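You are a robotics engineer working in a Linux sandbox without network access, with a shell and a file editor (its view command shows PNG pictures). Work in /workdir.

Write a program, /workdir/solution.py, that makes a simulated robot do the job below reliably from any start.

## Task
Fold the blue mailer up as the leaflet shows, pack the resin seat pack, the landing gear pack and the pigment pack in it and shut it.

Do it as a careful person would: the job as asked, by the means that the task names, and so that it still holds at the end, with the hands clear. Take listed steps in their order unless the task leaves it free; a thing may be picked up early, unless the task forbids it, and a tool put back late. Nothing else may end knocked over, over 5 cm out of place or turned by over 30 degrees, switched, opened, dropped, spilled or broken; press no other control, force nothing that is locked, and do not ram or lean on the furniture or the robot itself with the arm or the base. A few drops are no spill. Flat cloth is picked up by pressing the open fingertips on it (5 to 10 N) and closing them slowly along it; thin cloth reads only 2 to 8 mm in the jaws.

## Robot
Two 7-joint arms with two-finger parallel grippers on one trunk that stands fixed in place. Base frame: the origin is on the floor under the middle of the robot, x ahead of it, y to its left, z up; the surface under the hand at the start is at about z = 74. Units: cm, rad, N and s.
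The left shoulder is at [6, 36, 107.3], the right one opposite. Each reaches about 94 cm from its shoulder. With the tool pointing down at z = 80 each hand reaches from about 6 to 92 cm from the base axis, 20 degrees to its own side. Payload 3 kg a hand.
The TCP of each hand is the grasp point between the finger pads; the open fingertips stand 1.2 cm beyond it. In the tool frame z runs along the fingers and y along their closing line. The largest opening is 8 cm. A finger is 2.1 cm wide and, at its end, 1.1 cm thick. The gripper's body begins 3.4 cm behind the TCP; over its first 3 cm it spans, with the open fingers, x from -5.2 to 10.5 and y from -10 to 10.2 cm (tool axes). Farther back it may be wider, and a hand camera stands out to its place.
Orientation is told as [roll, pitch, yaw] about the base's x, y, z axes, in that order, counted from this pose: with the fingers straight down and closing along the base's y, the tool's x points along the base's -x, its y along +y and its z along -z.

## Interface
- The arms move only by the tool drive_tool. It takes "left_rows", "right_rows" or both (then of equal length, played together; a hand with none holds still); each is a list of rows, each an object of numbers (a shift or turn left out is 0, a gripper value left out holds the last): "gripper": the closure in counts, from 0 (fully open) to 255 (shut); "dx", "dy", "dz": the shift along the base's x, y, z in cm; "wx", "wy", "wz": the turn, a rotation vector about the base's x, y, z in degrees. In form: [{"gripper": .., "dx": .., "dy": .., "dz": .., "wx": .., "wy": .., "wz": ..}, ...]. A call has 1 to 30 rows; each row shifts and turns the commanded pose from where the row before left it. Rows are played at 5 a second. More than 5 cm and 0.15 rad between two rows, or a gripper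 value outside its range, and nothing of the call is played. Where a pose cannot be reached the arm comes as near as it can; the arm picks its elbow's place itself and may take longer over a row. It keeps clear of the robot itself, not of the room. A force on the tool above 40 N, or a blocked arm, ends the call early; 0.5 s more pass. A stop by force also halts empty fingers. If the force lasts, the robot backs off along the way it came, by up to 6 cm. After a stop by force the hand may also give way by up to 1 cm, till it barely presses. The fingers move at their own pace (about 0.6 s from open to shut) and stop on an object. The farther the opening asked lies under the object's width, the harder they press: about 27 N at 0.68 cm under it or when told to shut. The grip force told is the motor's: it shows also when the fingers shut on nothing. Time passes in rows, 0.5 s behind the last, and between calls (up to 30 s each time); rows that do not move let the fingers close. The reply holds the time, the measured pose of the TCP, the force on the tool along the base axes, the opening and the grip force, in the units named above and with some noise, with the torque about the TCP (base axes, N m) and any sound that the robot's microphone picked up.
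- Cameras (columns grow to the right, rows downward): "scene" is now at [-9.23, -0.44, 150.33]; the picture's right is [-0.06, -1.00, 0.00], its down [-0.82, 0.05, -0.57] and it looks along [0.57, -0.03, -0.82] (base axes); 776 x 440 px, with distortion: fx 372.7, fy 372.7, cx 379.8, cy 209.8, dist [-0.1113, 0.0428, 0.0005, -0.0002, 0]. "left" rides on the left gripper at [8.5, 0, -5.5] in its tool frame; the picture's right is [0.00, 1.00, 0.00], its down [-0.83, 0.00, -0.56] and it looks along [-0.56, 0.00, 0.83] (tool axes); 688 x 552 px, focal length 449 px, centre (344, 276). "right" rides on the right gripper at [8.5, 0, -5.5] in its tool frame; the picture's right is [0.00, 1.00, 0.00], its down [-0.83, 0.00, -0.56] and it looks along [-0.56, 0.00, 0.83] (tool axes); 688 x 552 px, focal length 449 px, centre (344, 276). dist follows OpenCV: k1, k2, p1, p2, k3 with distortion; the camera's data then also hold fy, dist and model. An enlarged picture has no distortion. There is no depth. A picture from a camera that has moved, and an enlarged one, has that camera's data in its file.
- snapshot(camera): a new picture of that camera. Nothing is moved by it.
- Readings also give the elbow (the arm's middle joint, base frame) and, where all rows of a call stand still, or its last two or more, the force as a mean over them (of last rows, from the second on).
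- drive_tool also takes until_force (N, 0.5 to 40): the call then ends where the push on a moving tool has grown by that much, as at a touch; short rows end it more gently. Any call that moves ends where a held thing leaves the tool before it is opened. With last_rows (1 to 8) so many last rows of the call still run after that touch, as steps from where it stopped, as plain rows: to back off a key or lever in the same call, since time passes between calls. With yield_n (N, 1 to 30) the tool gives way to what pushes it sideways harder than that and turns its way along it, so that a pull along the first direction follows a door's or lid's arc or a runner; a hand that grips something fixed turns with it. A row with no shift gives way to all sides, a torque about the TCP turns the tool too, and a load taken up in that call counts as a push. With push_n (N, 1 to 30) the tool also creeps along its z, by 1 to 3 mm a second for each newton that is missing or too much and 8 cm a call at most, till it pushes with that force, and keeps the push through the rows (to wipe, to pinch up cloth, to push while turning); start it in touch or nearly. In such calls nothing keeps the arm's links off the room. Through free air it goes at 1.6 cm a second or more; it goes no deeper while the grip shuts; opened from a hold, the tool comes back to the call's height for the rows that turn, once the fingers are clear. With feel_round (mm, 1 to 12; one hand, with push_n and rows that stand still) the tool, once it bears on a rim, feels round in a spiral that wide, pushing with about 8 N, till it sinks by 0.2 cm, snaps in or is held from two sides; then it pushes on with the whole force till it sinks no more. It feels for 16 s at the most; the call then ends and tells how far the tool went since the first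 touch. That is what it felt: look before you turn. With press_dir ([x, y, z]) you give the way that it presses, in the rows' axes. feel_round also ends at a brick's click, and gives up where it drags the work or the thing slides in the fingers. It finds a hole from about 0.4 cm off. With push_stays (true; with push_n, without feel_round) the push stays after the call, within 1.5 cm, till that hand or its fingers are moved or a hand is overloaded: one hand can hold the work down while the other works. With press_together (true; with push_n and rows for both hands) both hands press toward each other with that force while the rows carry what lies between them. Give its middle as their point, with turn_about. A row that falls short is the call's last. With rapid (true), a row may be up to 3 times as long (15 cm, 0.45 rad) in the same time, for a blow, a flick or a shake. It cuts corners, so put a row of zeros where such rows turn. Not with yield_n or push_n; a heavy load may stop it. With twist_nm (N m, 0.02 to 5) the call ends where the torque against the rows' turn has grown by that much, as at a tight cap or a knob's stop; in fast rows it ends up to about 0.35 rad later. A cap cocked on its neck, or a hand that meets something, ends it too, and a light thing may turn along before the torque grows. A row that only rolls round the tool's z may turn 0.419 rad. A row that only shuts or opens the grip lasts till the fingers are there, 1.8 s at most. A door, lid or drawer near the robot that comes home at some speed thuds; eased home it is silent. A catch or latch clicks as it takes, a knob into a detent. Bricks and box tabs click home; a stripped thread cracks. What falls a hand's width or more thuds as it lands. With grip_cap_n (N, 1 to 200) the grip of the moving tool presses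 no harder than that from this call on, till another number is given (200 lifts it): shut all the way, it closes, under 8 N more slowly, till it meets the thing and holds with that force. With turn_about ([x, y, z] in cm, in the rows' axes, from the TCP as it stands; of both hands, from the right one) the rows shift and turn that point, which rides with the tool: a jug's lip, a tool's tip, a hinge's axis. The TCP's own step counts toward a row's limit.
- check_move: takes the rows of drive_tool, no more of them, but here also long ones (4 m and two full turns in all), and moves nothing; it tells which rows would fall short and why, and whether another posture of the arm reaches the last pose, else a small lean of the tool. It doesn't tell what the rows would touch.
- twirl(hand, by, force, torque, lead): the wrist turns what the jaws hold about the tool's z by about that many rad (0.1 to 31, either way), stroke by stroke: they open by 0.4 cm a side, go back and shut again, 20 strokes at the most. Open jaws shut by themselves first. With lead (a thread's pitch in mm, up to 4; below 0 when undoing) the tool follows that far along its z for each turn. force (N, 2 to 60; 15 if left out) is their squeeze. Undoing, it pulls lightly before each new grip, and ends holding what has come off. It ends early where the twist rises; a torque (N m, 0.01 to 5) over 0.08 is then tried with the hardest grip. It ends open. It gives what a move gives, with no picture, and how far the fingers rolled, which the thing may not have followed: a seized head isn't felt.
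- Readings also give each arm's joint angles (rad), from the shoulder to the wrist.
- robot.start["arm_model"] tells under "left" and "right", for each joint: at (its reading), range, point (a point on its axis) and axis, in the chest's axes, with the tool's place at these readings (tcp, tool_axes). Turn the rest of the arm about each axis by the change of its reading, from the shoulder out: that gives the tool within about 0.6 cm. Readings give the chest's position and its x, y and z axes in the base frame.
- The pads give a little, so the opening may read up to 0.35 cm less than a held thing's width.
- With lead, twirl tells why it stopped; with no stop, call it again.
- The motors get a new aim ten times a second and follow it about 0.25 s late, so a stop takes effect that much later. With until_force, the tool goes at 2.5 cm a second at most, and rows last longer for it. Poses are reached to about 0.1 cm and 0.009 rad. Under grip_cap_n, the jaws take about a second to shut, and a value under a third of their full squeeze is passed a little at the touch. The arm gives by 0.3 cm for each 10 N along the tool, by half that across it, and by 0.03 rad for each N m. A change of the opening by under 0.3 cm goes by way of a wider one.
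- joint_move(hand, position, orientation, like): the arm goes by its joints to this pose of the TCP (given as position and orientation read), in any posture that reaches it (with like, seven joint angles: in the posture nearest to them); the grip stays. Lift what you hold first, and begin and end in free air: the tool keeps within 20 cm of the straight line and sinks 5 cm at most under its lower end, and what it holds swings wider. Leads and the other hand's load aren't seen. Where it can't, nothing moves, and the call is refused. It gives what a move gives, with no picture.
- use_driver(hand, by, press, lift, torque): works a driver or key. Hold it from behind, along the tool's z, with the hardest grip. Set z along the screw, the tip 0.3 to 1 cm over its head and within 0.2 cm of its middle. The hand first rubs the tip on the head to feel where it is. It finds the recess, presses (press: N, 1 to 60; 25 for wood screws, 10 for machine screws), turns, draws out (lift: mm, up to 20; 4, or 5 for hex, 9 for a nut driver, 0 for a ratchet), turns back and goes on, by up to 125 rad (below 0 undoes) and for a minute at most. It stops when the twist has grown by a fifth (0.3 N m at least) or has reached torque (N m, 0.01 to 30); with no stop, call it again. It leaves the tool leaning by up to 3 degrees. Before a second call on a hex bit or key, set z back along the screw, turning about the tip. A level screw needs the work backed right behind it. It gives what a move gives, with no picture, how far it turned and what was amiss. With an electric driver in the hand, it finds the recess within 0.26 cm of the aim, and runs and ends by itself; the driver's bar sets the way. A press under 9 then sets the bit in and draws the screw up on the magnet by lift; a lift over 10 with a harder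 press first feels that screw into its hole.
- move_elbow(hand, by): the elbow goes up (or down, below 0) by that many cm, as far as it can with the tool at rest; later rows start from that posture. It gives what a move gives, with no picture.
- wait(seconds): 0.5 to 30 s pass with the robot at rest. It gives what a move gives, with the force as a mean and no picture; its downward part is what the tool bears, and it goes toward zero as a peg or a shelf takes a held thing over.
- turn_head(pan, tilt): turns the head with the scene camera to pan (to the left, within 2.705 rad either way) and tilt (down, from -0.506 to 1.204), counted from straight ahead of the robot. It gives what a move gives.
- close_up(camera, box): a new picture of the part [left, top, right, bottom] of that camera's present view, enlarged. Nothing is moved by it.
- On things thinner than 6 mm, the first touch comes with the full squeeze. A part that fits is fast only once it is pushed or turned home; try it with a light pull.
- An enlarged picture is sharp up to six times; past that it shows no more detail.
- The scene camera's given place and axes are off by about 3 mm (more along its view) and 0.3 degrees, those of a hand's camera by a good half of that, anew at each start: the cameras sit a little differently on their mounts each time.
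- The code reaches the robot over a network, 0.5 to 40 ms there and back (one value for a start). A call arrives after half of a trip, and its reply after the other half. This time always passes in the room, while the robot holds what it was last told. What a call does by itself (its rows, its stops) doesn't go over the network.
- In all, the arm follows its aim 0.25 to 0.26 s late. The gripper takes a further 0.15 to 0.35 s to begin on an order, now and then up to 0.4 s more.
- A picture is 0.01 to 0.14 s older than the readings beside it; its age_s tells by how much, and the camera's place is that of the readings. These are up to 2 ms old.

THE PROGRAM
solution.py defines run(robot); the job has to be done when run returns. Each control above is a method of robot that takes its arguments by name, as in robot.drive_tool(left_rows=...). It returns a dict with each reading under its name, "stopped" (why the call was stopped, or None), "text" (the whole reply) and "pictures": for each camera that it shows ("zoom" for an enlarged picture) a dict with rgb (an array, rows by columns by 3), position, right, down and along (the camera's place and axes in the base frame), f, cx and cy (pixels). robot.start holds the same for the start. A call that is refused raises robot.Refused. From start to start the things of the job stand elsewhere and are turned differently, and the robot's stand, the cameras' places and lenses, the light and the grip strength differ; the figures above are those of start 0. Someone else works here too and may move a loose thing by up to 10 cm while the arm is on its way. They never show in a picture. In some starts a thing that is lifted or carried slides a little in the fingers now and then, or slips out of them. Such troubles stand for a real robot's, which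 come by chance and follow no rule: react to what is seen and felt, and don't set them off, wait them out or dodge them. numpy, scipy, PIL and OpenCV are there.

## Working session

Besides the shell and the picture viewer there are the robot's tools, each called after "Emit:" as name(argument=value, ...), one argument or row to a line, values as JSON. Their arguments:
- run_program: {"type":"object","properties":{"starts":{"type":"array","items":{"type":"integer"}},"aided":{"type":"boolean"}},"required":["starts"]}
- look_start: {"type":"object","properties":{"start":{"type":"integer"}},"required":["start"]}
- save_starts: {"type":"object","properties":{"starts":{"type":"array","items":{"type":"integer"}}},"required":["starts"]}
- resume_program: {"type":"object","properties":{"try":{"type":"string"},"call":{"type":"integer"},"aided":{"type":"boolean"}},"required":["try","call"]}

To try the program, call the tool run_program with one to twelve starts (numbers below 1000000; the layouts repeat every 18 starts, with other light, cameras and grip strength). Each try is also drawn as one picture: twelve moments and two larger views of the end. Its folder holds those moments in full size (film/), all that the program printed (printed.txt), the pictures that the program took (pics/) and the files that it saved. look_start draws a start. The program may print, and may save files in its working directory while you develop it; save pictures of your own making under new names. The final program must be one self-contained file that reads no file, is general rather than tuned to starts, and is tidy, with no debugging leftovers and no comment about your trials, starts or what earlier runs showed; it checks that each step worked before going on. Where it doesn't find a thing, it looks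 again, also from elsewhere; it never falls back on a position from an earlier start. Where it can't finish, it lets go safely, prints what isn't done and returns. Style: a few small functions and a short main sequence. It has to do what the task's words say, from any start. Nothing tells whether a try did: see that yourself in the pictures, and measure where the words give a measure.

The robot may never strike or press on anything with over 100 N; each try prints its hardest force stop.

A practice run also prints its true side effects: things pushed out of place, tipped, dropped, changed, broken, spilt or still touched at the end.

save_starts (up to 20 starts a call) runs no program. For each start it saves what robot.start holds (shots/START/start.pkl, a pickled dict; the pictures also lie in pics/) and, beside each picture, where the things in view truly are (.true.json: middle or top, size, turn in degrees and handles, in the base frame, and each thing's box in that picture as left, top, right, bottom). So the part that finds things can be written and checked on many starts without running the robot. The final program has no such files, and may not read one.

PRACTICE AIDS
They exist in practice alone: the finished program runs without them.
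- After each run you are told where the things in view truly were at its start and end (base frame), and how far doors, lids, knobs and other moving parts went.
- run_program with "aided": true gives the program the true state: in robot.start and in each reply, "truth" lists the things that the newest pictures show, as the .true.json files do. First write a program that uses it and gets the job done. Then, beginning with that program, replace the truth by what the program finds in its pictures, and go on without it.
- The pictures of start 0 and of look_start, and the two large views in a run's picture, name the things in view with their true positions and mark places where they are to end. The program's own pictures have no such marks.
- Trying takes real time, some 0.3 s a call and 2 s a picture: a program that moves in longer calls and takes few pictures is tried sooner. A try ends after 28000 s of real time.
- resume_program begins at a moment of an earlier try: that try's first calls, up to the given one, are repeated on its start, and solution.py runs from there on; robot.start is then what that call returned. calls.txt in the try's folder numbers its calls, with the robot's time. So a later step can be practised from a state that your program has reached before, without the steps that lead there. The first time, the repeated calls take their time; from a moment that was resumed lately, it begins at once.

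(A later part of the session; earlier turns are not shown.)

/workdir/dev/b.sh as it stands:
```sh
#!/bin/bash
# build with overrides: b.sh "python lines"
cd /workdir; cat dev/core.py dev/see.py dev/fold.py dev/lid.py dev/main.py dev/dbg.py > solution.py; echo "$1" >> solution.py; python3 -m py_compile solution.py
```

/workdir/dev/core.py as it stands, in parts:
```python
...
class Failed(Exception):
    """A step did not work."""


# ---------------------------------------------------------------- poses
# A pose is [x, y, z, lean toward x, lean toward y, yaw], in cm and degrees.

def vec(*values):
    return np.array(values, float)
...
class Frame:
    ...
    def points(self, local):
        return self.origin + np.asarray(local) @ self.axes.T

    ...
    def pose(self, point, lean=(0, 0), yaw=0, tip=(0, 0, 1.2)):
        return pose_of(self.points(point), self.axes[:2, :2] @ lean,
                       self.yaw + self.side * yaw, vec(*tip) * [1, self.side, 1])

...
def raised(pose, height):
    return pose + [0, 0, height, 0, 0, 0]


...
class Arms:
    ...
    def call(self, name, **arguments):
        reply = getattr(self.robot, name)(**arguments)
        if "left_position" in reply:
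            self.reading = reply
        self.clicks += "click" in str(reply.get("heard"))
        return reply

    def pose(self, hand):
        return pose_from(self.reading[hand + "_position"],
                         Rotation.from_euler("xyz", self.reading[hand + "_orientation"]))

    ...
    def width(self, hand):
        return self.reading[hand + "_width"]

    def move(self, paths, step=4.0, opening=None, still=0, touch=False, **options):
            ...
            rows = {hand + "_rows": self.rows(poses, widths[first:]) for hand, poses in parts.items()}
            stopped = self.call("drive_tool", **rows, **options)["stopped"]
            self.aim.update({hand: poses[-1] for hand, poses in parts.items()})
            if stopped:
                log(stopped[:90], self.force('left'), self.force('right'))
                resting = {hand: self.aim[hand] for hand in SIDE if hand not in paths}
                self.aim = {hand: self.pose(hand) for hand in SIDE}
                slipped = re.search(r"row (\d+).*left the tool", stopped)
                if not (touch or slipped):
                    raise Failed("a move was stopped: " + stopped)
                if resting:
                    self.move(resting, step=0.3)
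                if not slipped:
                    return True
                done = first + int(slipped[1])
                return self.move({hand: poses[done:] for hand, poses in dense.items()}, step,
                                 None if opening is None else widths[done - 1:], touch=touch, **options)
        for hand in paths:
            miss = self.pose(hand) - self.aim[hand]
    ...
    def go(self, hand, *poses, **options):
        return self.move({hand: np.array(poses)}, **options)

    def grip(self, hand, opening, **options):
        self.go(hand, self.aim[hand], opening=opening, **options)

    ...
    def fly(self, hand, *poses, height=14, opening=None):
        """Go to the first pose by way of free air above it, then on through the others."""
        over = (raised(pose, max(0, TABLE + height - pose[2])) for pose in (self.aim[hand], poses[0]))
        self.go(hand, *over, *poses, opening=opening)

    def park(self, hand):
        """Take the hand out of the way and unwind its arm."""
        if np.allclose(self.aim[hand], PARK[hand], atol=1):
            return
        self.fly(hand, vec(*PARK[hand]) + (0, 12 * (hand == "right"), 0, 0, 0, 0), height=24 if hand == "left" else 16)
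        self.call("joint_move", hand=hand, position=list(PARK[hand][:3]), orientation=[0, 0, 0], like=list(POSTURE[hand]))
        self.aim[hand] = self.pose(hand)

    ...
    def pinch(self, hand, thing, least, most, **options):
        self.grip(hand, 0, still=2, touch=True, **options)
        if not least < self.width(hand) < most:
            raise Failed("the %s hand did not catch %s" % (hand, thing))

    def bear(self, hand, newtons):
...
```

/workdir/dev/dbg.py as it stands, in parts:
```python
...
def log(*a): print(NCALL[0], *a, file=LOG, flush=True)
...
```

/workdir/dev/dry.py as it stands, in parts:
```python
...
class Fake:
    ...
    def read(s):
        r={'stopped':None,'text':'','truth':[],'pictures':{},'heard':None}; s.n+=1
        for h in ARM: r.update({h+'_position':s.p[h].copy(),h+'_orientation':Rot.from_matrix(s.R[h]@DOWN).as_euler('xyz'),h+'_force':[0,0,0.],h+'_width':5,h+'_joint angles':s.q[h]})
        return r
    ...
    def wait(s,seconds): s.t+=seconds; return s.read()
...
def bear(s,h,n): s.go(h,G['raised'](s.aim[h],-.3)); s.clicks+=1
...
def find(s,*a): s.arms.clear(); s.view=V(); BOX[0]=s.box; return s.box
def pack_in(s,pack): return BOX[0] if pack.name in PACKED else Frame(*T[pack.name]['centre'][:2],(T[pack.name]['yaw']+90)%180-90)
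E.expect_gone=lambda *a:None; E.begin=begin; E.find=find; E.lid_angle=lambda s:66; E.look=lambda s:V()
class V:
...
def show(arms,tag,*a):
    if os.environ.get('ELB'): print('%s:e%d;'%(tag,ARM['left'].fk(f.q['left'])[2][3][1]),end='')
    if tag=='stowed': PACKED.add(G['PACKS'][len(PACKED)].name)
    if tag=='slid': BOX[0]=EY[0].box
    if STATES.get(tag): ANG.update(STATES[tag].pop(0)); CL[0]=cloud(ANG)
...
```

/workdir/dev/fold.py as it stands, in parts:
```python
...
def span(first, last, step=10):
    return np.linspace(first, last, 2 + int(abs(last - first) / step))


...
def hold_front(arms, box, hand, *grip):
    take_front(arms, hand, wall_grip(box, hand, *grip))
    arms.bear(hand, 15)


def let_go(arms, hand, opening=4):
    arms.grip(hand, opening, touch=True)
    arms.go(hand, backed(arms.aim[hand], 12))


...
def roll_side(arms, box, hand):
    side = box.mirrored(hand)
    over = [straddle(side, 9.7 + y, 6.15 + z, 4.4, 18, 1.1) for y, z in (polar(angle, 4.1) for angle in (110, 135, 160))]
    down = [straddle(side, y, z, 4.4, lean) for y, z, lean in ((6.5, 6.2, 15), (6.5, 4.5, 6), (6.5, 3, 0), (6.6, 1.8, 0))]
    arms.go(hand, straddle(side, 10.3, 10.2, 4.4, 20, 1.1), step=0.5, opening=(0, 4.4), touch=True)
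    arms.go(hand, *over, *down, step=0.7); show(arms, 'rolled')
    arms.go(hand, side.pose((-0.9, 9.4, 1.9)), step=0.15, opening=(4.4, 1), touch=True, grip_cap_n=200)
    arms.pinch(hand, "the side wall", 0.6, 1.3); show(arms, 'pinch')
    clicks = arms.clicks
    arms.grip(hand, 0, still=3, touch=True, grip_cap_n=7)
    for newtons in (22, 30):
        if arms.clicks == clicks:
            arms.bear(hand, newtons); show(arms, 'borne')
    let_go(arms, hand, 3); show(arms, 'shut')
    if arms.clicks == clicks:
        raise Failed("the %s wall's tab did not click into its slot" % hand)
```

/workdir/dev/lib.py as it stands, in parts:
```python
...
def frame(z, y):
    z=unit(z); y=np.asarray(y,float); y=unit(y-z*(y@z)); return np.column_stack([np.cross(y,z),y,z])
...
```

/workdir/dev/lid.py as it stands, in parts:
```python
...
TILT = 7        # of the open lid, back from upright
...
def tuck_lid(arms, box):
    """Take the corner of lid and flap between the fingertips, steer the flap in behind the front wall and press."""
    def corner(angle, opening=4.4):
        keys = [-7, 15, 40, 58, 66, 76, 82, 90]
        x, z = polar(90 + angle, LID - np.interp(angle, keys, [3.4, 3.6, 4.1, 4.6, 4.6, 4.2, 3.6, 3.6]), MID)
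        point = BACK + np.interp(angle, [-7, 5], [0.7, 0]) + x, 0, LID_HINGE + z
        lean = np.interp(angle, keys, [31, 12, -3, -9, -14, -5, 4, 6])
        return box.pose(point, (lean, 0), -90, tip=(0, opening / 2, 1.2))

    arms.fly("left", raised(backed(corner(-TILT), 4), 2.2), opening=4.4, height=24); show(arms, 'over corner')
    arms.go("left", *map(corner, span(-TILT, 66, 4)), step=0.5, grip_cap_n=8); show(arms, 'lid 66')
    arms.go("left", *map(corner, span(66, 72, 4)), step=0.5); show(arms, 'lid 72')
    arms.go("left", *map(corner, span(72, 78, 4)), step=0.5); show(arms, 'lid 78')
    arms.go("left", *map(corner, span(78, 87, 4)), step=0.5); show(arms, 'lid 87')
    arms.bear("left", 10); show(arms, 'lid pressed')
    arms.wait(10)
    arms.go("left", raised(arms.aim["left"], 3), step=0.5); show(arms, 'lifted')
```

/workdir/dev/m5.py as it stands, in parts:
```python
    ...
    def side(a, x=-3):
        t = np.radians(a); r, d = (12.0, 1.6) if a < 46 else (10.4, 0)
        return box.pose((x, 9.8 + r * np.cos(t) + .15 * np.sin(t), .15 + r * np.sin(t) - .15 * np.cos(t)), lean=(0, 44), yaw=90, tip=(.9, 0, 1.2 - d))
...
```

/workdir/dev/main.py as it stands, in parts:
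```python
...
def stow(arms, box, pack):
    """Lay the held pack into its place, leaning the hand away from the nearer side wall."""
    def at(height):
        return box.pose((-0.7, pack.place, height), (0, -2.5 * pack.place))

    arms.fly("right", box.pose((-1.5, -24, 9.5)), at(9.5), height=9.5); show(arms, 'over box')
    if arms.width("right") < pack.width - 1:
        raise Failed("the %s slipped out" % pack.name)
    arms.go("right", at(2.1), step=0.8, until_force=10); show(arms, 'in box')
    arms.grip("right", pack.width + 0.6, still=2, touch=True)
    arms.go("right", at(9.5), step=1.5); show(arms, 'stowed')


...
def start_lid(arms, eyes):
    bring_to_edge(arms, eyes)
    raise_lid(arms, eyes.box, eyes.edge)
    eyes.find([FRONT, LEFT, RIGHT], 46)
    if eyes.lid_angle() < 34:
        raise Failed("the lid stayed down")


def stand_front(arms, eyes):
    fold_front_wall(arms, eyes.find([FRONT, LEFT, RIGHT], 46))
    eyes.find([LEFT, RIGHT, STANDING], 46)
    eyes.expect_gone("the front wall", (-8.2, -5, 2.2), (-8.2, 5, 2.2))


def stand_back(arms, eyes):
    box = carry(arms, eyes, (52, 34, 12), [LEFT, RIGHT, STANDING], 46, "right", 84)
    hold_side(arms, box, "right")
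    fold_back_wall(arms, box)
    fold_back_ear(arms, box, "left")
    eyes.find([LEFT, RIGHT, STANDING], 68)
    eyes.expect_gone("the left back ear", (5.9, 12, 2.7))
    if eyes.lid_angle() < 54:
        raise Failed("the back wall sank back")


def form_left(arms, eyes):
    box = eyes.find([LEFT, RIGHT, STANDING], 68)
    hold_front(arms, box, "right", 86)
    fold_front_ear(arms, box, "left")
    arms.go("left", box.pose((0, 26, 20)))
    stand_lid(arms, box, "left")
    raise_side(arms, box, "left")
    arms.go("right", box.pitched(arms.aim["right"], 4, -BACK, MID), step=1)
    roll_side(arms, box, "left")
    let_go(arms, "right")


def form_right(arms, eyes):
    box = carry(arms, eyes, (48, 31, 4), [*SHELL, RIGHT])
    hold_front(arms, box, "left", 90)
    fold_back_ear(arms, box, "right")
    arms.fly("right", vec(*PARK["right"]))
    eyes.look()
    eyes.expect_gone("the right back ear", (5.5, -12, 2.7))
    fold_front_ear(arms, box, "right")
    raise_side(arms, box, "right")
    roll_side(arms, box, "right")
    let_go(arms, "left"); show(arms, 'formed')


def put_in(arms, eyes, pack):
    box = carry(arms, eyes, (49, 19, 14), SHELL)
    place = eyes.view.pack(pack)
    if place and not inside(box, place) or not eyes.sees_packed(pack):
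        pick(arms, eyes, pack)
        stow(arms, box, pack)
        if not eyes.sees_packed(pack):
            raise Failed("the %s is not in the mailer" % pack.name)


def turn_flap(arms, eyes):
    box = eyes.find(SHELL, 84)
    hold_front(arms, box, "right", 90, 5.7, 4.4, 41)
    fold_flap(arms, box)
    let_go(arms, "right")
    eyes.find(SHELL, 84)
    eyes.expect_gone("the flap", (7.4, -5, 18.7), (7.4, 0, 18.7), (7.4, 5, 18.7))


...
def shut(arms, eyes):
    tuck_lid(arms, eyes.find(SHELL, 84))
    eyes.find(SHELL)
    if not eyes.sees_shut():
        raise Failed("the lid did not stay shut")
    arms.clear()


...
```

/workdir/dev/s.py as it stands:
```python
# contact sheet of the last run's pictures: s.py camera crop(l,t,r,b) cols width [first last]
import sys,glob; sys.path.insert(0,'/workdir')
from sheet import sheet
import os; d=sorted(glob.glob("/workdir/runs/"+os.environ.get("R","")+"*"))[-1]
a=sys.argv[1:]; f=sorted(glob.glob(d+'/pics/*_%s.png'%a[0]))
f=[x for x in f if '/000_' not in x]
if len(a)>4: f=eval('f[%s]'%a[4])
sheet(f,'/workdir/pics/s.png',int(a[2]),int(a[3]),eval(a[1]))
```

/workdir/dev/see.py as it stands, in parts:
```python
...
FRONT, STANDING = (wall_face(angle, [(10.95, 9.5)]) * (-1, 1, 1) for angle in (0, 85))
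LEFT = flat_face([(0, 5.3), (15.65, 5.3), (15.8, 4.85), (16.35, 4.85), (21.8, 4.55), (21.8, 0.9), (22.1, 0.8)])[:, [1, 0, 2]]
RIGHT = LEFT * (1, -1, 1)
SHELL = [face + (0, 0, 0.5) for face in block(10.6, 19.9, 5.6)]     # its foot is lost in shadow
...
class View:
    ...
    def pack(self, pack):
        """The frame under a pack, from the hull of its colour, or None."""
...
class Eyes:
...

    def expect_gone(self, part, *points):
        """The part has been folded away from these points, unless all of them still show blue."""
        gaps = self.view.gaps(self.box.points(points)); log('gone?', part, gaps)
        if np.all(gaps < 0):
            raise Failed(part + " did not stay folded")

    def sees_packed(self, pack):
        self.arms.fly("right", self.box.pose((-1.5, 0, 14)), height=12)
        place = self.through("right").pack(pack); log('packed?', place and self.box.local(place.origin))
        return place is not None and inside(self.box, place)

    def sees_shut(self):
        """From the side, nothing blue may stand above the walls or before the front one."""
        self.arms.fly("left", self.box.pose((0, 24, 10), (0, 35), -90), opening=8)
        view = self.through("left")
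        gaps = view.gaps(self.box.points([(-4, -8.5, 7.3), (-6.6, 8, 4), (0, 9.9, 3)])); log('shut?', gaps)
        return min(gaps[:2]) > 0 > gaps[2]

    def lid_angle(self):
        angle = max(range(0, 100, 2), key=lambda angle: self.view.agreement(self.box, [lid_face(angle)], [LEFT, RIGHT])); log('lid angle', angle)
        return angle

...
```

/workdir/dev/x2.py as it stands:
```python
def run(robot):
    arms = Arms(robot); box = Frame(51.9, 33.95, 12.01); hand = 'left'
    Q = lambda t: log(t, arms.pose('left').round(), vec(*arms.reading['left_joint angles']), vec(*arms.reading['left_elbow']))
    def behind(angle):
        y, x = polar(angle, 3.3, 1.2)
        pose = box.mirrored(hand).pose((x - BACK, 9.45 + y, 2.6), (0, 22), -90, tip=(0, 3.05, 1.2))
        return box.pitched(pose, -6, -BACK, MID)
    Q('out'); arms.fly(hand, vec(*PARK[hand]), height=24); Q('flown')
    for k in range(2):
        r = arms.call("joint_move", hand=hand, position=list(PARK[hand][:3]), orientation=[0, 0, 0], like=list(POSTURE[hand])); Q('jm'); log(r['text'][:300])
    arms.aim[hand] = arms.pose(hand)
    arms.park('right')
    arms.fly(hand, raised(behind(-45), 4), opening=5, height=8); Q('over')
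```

```bash
cd /workdir; cat $(ls -d runs/* | tail -1)/log.txt
```

```text
0 out [ 47.  51.  84. -22.  49. -24.] [-2.06  1.25  1.2   2.47 -0.51  0.68 -0.83] [ -1.88  67.   114.51]
1 flown [ 50.  54. 104.   0.   0.   0.] [-2.27  0.48  1.96  2.33 -0.5   1.07 -0.01] [  4.16  49.82 137.  ]
2 jm [ 50.  54. 104.   0.   0.   0.] [-2.12  0.7   1.88  2.31 -0.72  1.2   0.15] [  3.08  56.09 133.25]
2 time: 284.3
left_position: [49.97, 54.05, 103.97]
left_orientation: [-0.004, 0.0, 0.0]
left_force: [0.9, -0.5, 0.5]
left_ft_torque: [-0.03, -0.02, 0.02]
left_width: 8.0
left_gripper_force: 0.1
left_joint angles: [-2.122, 0.705, 1.876, 2.306, -0.723, 1.196, 0.155]
left_elbow: [3.08, 56.09, 133.25]
ri
3 jm [ 50.  54. 104.   0.   0.   0.] [-2.12  0.7   1.88  2.31 -0.72  1.2   0.15] [  3.08  56.09 133.25]
3 time: 285.0
left_position: [49.96, 54.04, 103.97]
left_orientation: [-0.004, 0.0, 0.0]
left_force: [0.2, 0.4, 0.5]
left_ft_torque: [-0.01, 0.04, 0.02]
left_width: 8.0
left_gripper_force: 0.0
left_joint angles: [-2.122, 0.705, 1.876, 2.306, -0.723, 1.196, 0.154]
left_elbow: [3.08, 56.09, 133.25]
righ
6 over [ 38.  43.  81. -11.  20. -79.] [-1.84  0.5   1.16  2.92 -0.58  0.12 -1.51] [  8.51  55.27 133.52]
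```

```bash
cd /workdir; python3 - <<'E'
s=open('dev/x2.py').read()
s=s.replace("for k in range(2):","for k in range(1):").replace("; log(r['text'][:300])","")
s=s.replace("    arms.fly(hand, raised(behind(-45), 4)","    arms.call('move_elbow', hand='left', by=-10); Q('elbow')\n    arms.fly(hand, raised(behind(-45), 4)")
s+="""    arms.go(hand, box.pose((0, 26, 20))); Q('aside')
    arms.park('left'); Q('park')
    arms.fly(hand, raised(behind(-45), 14), opening=5, height=8); Q('over high')
    arms.go(hand, raised(behind(-45), 4)); Q('over')
"""
open('dev/x2.py','w').write(s)
E
dev/b.sh "$(cat dev/x2.py)"
```

```text
(no output)
```

Emit:
resume_program(
  try="094_start6",
  call=145,
)

```text
start 6: the program ran to its end; ended at 310 s after 11 calls; force stops 0; side effects: none; picture: runs/102_start6/film.png
truly, at the start (base frame, cm): blue mailer middle [53.0, 13.5, 74.1], turned -98.0 degrees; resin seat pack middle [50.9, -25.8, 75.2], turned 133.0 degrees; blue mailer inside top [53.4, 13.4, 74.3], turned -98.0 degrees; landing gear pack middle [55.9, -20.6, 75.2], turned 136.0 degrees; pigment pack middle [60.9, -15.4, 75.2], turned 139.0 degrees; blue mailer left outer wall middle [54.7, 26.1, 74.1], turned to -0.0 degrees (shut 90.0, open 0.0); blue mailer front wall middle [45.1, 14.6, 74.1], turned to 0.0 degrees (shut 90.0, open 0.0); blue mailer back wall middle [61.0, 12.4, 74.1], turned to -0.0 degrees (shut 90.0, open 0.0); blue mailer left front ear middle [46.7, 26.2, 74.1], turned to -0.0 degrees (shut 90.0, open 0.0); blue mailer left back ear middle [62.4, 24.1, 74.1], turned to 0.0 degrees (shut 90.0, open 0.0); blue mailer left wall top middle [55.1, 29.3, 74.1], turned to -0.0 degrees (shut 90.0, open 0.0); blue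 mailer left inner wall middle [55.5, 32.5, 74.1], turned to -0.0 degrees (shut 90.0, open 0.0); blue mailer lid middle [68.8, 11.4, 74.1], turned to -0.0 degrees (shut 90.0, open 0.0); blue mailer left lid wing middle [70.3, 22.1, 74.1], turned to 0.0 degrees (shut 90.0, open 0.0); blue mailer right outer wall middle [51.3, 0.9, 74.1], turned to -0.0 degrees (shut 90.0, open 0.0); blue mailer right front ear middle [43.6, 2.9, 74.1], turned to -0.0 degrees (shut 90.0, open 0.0)
truly, at the end (base frame, cm): blue mailer middle [51.9, 33.9, 74.2], turned -78.0 degrees; resin seat pack middle [50.9, -25.8, 75.2], turned 133.0 degrees; blue mailer inside top [52.3, 34.0, 74.3], turned -78.0 degrees; landing gear pack middle [55.9, -20.6, 75.2], turned 136.0 degrees; pigment pack middle [60.9, -15.4, 75.2], turned 139.0 degrees; blue mailer left front ear middle [43.8, 44.2, 76.9], turned to -7.5 degrees (shut 90.0, open 0.0); blue mailer left outer wall middle [49.3, 46.4, 74.2], turned to 0.3 degrees (shut 90.0, open 0.0); blue mailer front wall middle [46.5, 32.8, 77.0], turned to 83.2 degrees (shut 90.0, open 0.0); blue mailer left wall top middle [48.6, 49.5, 74.2], turned to 0.0 degrees (shut 90.0, open 0.0); blue mailer left inner wall middle [48.0, 52.6, 74.2], turned to -0.0 degrees (shut 90.0, open 0.0); blue mailer left back ear middle [54.1, 43.5, 77.5], turned to 102.8 degrees (shut 90.0, open 0.0); blue mailer left lid wing middle [58.6, 46.3, 84.2], turned to -1.2 degrees (shut 90.0, open 0.0); blue mailer back wall middle [58.0, 35.2, 76.9], turned to 68.4 degrees (shut 90.0, open 0.0); blue mailer lid middle [60.8, 35.8, 84.2], turned to 0.8 degrees (shut 90.0, open 0.0); blue mailer right front ear middle [48.7, 21.2, 76.9], turned to -7.4 degrees (shut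 90.0, open 0.0); blue mailer right outer wall middle [54.5, 21.4, 74.2], turned to -0.1 degrees (shut 90.0, open 0.0)
truly, parts that move: blue mailer left outer wall turns from 90 (shut) to 0 (open) degrees: -0 at the start, -0 to 0.3 on the way, 0.3 at the end; blue mailer front wall turns from 90 (shut) to 0 (open) degrees: 0 at the start, 0 to 83.2 on the way, 83.2 at the end; blue mailer back wall turns from 90 (shut) to 0 (open) degrees: -0 at the start, -0 to 68.4 on the way, 68.4 at the end; blue mailer left front ear turns from 90 (shut) to 0 (open) degrees: -0 at the start, -7.5 to -0 on the way, -7.5 at the end; blue mailer left back ear turns from 90 (shut) to 0 (open) degrees: 0 at the start, 0 to 102.8 on the way, 102.8 at the end; blue mailer left wall top turns from 90 (shut) to 0 (open) degrees: -0 at the start, -0 to -0 on the way, 0 at the end; blue mailer left inner wall turns from 90 (shut) to 0 (open) degrees: -0 at the start, -0 to -0 on the way, -0 at the end; blue mailer lid turns from 90 (shut) to 0 (open) degrees: -0 at the start, -0 to 0.8 on the way, 0.8 at the end
```

```bash
cd /workdir; cat $(ls -d runs/* | tail -1)/log.txt
```

```text
0 out [ 47.  51.  84. -22.  49. -24.] [-2.06  1.25  1.2   2.47 -0.51  0.68 -0.83] [ -1.95  66.85 114.7 ]
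1 flown [ 50.  54. 104.  -0.  -0.  -0.] [-2.28  0.48  1.97  2.33 -0.51  1.07 -0.  ] [  4.34  49.69 136.67]
2 jm [ 50.  54. 104.  -0.  -0.  -0.] [-2.12  0.7   1.88  2.31 -0.73  1.2   0.16] [  2.8   56.17 132.89]
5 elbow [ 50.  54. 104.  -0.  -0.  -0.] [-1.96  1.1   1.87  2.27 -1.03  1.49  0.36] [  3.23  64.16 123.74]
6 over [ 38.  43.  81. -10.  20. -79.] [-1.86  0.49  1.19  2.92 -0.54  0.14 -1.54] [  8.31  55.07 133.72]
7 aside [46. 60. 95. -0.  0. 12.] [-2.49  0.15  1.96  2.48 -0.2   0.74 -0.17] [  9.34  43.11 138.78]
9 park [ 50.  54. 104.  -0.  -0.   0.] [-2.12  0.71  1.88  2.31 -0.73  1.2   0.17] [  2.59  55.85 132.72]
10 over high [ 38.  43.  91. -10.  20. -79.] [-2.46  0.86  1.77  2.93 -0.8   0.65 -1.25] [ -6.71  56.74 129.05]
11 over [ 38.  43.  81. -10.  20. -79.] [-1.85  0.49  1.16  2.93 -0.56  0.13 -1.53] [  8.45  55.1  133.55]
```

```bash
cd /workdir; python3 - <<'E'
def sub(f,a,b):
    s=open(f).read(); assert s.count(a)==1,(f,a,s.count(a)); open(f,'w').write(s.replace(a,b))
C,S,F,L,M=['dev/%s.py'%n for n in 'core see fold lid main'.split()]
sub(C,'''    """A step did not work."""
''','''    """A step did not work."""


def check(condition, trouble):
    if not condition:
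        raise Failed(trouble)
''')
sub(C,'''                if not (touch or slipped):
                    raise Failed("a move was stopped: " + stopped)
''','''                check(touch or slipped, "a move was stopped: " + stopped)
''')
sub(C,'''        if not least < self.width(hand) < most:
            raise Failed("the %s hand did not catch %s" % (hand, thing))
''','''        check(least < self.width(hand) < most, "the %s hand did not catch %s" % (hand, thing))
''')
sub(S,'''    def expect_gone(self, part, *points):
        """The part has been folded away from these points, unless all of them still show blue."""
        gaps = self.view.gaps(self.box.points(points)); log('gone?', part, gaps)
        if np.all(gaps < 0):
            raise Failed(part + " did not stay folded")
''','''    def sees_card(self, *points):
        """Whether the latest picture shows blue at all these points of the mailer's frame."""
        gaps = self.view.gaps(self.box.points(points)); log('card?', points[0], gaps)
        return np.all(gaps < 0)
''')
sub(S,"[(-4, -8.5, 7.3), (-6.6, 8, 4), (0, 9.9, 3)]","[(-4, -8.5, 6.7), (-6.6, 8, 4), (0, 9.9, 3)]")
s=open(F).read(); i=s.index('    arms.go(hand, side.pose((-0.9, 9.4, 1.9))')
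s=s[:i]+'''    arms.go(hand, side.pose((-0.9, 9.45, 1.6)), step=0.2, opening=(4.4, 2.2), touch=True, grip_cap_n=200)
    clicks = arms.clicks
    for opening, newtons in ((2.2, 8), (0.7, 22), (0.92, 30), (1.6, 5), (0.45, 12), (0.92, 30)) * 2:
        if arms.clicks == clicks:       # the palm bears on the wall while the fingers sweep the tab over its slot
            arms.grip(hand, opening, still=3, touch=True)
            arms.bear(hand, newtons); show(arms, 'borne')
    let_go(arms, hand, 3); show(arms, 'shut')
    check(arms.clicks > clicks, "the %s wall's tab did not click into its slot" % hand)
'''
open(F,'w').write(s)
s=open(L).read(); i=s.index('''    arms.go("left", *map(corner, span(-TILT, 66, 4))''')
s=s[:i]+'''    arms.go("left", *map(corner, span(-TILT, 87, 4)), step=0.5, grip_cap_n=8); show(arms, 'lid 87')
    arms.bear("left", 10); show(arms, 'lid pressed')
    arms.go("left", raised(arms.aim["left"], 4), step=0.5); show(arms, 'lifted')


def press_lid(arms, box):
    arms.fly("left", box.pose((-2.5, 0, 7.2), yaw=-90), opening=0, height=11)
    arms.bear("left", 10); show(arms, 'lid down')
    arms.wait(10)
    arms.go("left", raised(arms.aim["left"], 3), step=0.5); show(arms, 'lifted')
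'''
s=s.replace("steer the flap in behind the front wall and press.","and steer the flap in behind the front wall.")
open(L,'w').write(s)
sub(M,'''    if arms.width("right") < pack.width - 1:
        raise Failed("the %s slipped out" % pack.name)
''','''    check(arms.width("right") > pack.width - 1, "the %s slipped out" % pack.name)
''')
sub(M,'''    if eyes.lid_angle() < 34:
        raise Failed("the lid stayed down")
''','''    check(eyes.lid_angle() > 32, "the lid stayed down")
''')
sub(M,'''    eyes.expect_gone("the front wall", (-8.2, -5, 2.2), (-8.2, 5, 2.2))
''','''    check(not eyes.sees_card((-8.2, -5, 2.2), (-8.2, 5, 2.2)), "the front wall stayed down")
''')
sub(M,'''    eyes.expect_gone("the left back ear", (5.9, 12, 2.7))
    if eyes.lid_angle() < 54:
        raise Failed("the back wall sank back")
''','''    check(eyes.lid_angle() > 52, "the back wall sank back")
    check(not eyes.sees_card((5.9, 12, 2.7)), "the left back ear stands out")
''')
sub(M,'''    eyes.expect_gone("the right back ear", (5.5, -12, 2.7))
''','''    check(not eyes.sees_card((5.5, -12, 2.7)), "the right back ear stands out")
''')
sub(M,'''    eyes.expect_gone("the flap", (7.4, -5, 18.7), (7.4, 0, 18.7), (7.4, 5, 18.7))
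''','''    check(not eyes.sees_card((7.4, -5, 18.7), (7.4, 0, 18.7), (7.4, 5, 18.7)), "the flap stayed straight")
''')
sub(M,'''    box = eyes.find([LEFT, RIGHT, STANDING], 68)
    hold_front(arms, box, "right", 86)''','''    box = eyes.find([LEFT, RIGHT, STANDING], 68)
    check(eyes.sees_card((0, 19, 0.3)), "the left side is half rolled and cannot be taken up again")
    hold_front(arms, box, "right", 86)''')
sub(M,'''    hold_front(arms, box, "left", 90)
''','''    check(eyes.sees_card((0, -19, 0.3)), "the right side is half rolled and cannot be taken up again")
    hold_front(arms, box, "left", 90)
''')
sub(M,'''        if not eyes.sees_packed(pack):
            raise Failed("the %s is not in the mailer" % pack.name)
''','''        check(eyes.sees_packed(pack), "the %s is not in the mailer" % pack.name)
''')
sub(M,'''    tuck_lid(arms, eyes.find(SHELL, 84))
    eyes.find(SHELL)
    if not eyes.sees_shut():
        raise Failed("the lid did not stay shut")
''','''    box = eyes.find(SHELL, 84)
    tuck_lid(arms, box)
    press_lid(arms, box)
    eyes.find(SHELL)
    check(eyes.sees_shut(), "the lid did not stay shut")
''')
sub(M,"(52, 34, 12)","(53.5, 34, 12)")
E
sed -i 's/E.expect_gone=lambda \*a:None/E.sees_card=lambda s,*p:abs(p[0][1])==19/' dev/dry.py; dev/b.sh "HALT[0]=False"; C=0 python3 dev/dry.py 13 2>&1 | tail -20
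```

```text
13 stand_front/fold_front_wall rsing 0.19 @523;
13 fold_front_wall/press_on rsing 0.17 @563;
13 carry/take_front rsing 0.16 @495; lj 0.18 j4@494;
13 stand_back/carry rsing 0.16 @757;
13 stand_back/fold_back_ear lj 0.15 j2@606; lsing 0.04 @609;
13 form_right/fold_back_ear rsing 0.00 @609;
13 form_right/fold_front_ear rsing 0.00 @534;
13 fold_front_ear/let_go rsing 0.17 @504;
13 form_right/raise_side lj 0.21 j2@635; rsing 0.01 @638;
13 put_in/carry lj 0.21 j2@757;
13 carry/let_go lj 0.20 j4@505;
13 carry/park lj 0.18 j4@208;
13 put_in/pick rsing 0.20 @775;
13 turn_flap/fold_flap lcard -0.18 body/flap row 16/17@674;
13 hold_front/take_front rsing 0.08 @495;
13 turn_left_wing/hold_front rsing 0.08 @500;
13 turn_left_wing/let_go rsing 0.08 @504;
13 calls 279 time 697
```

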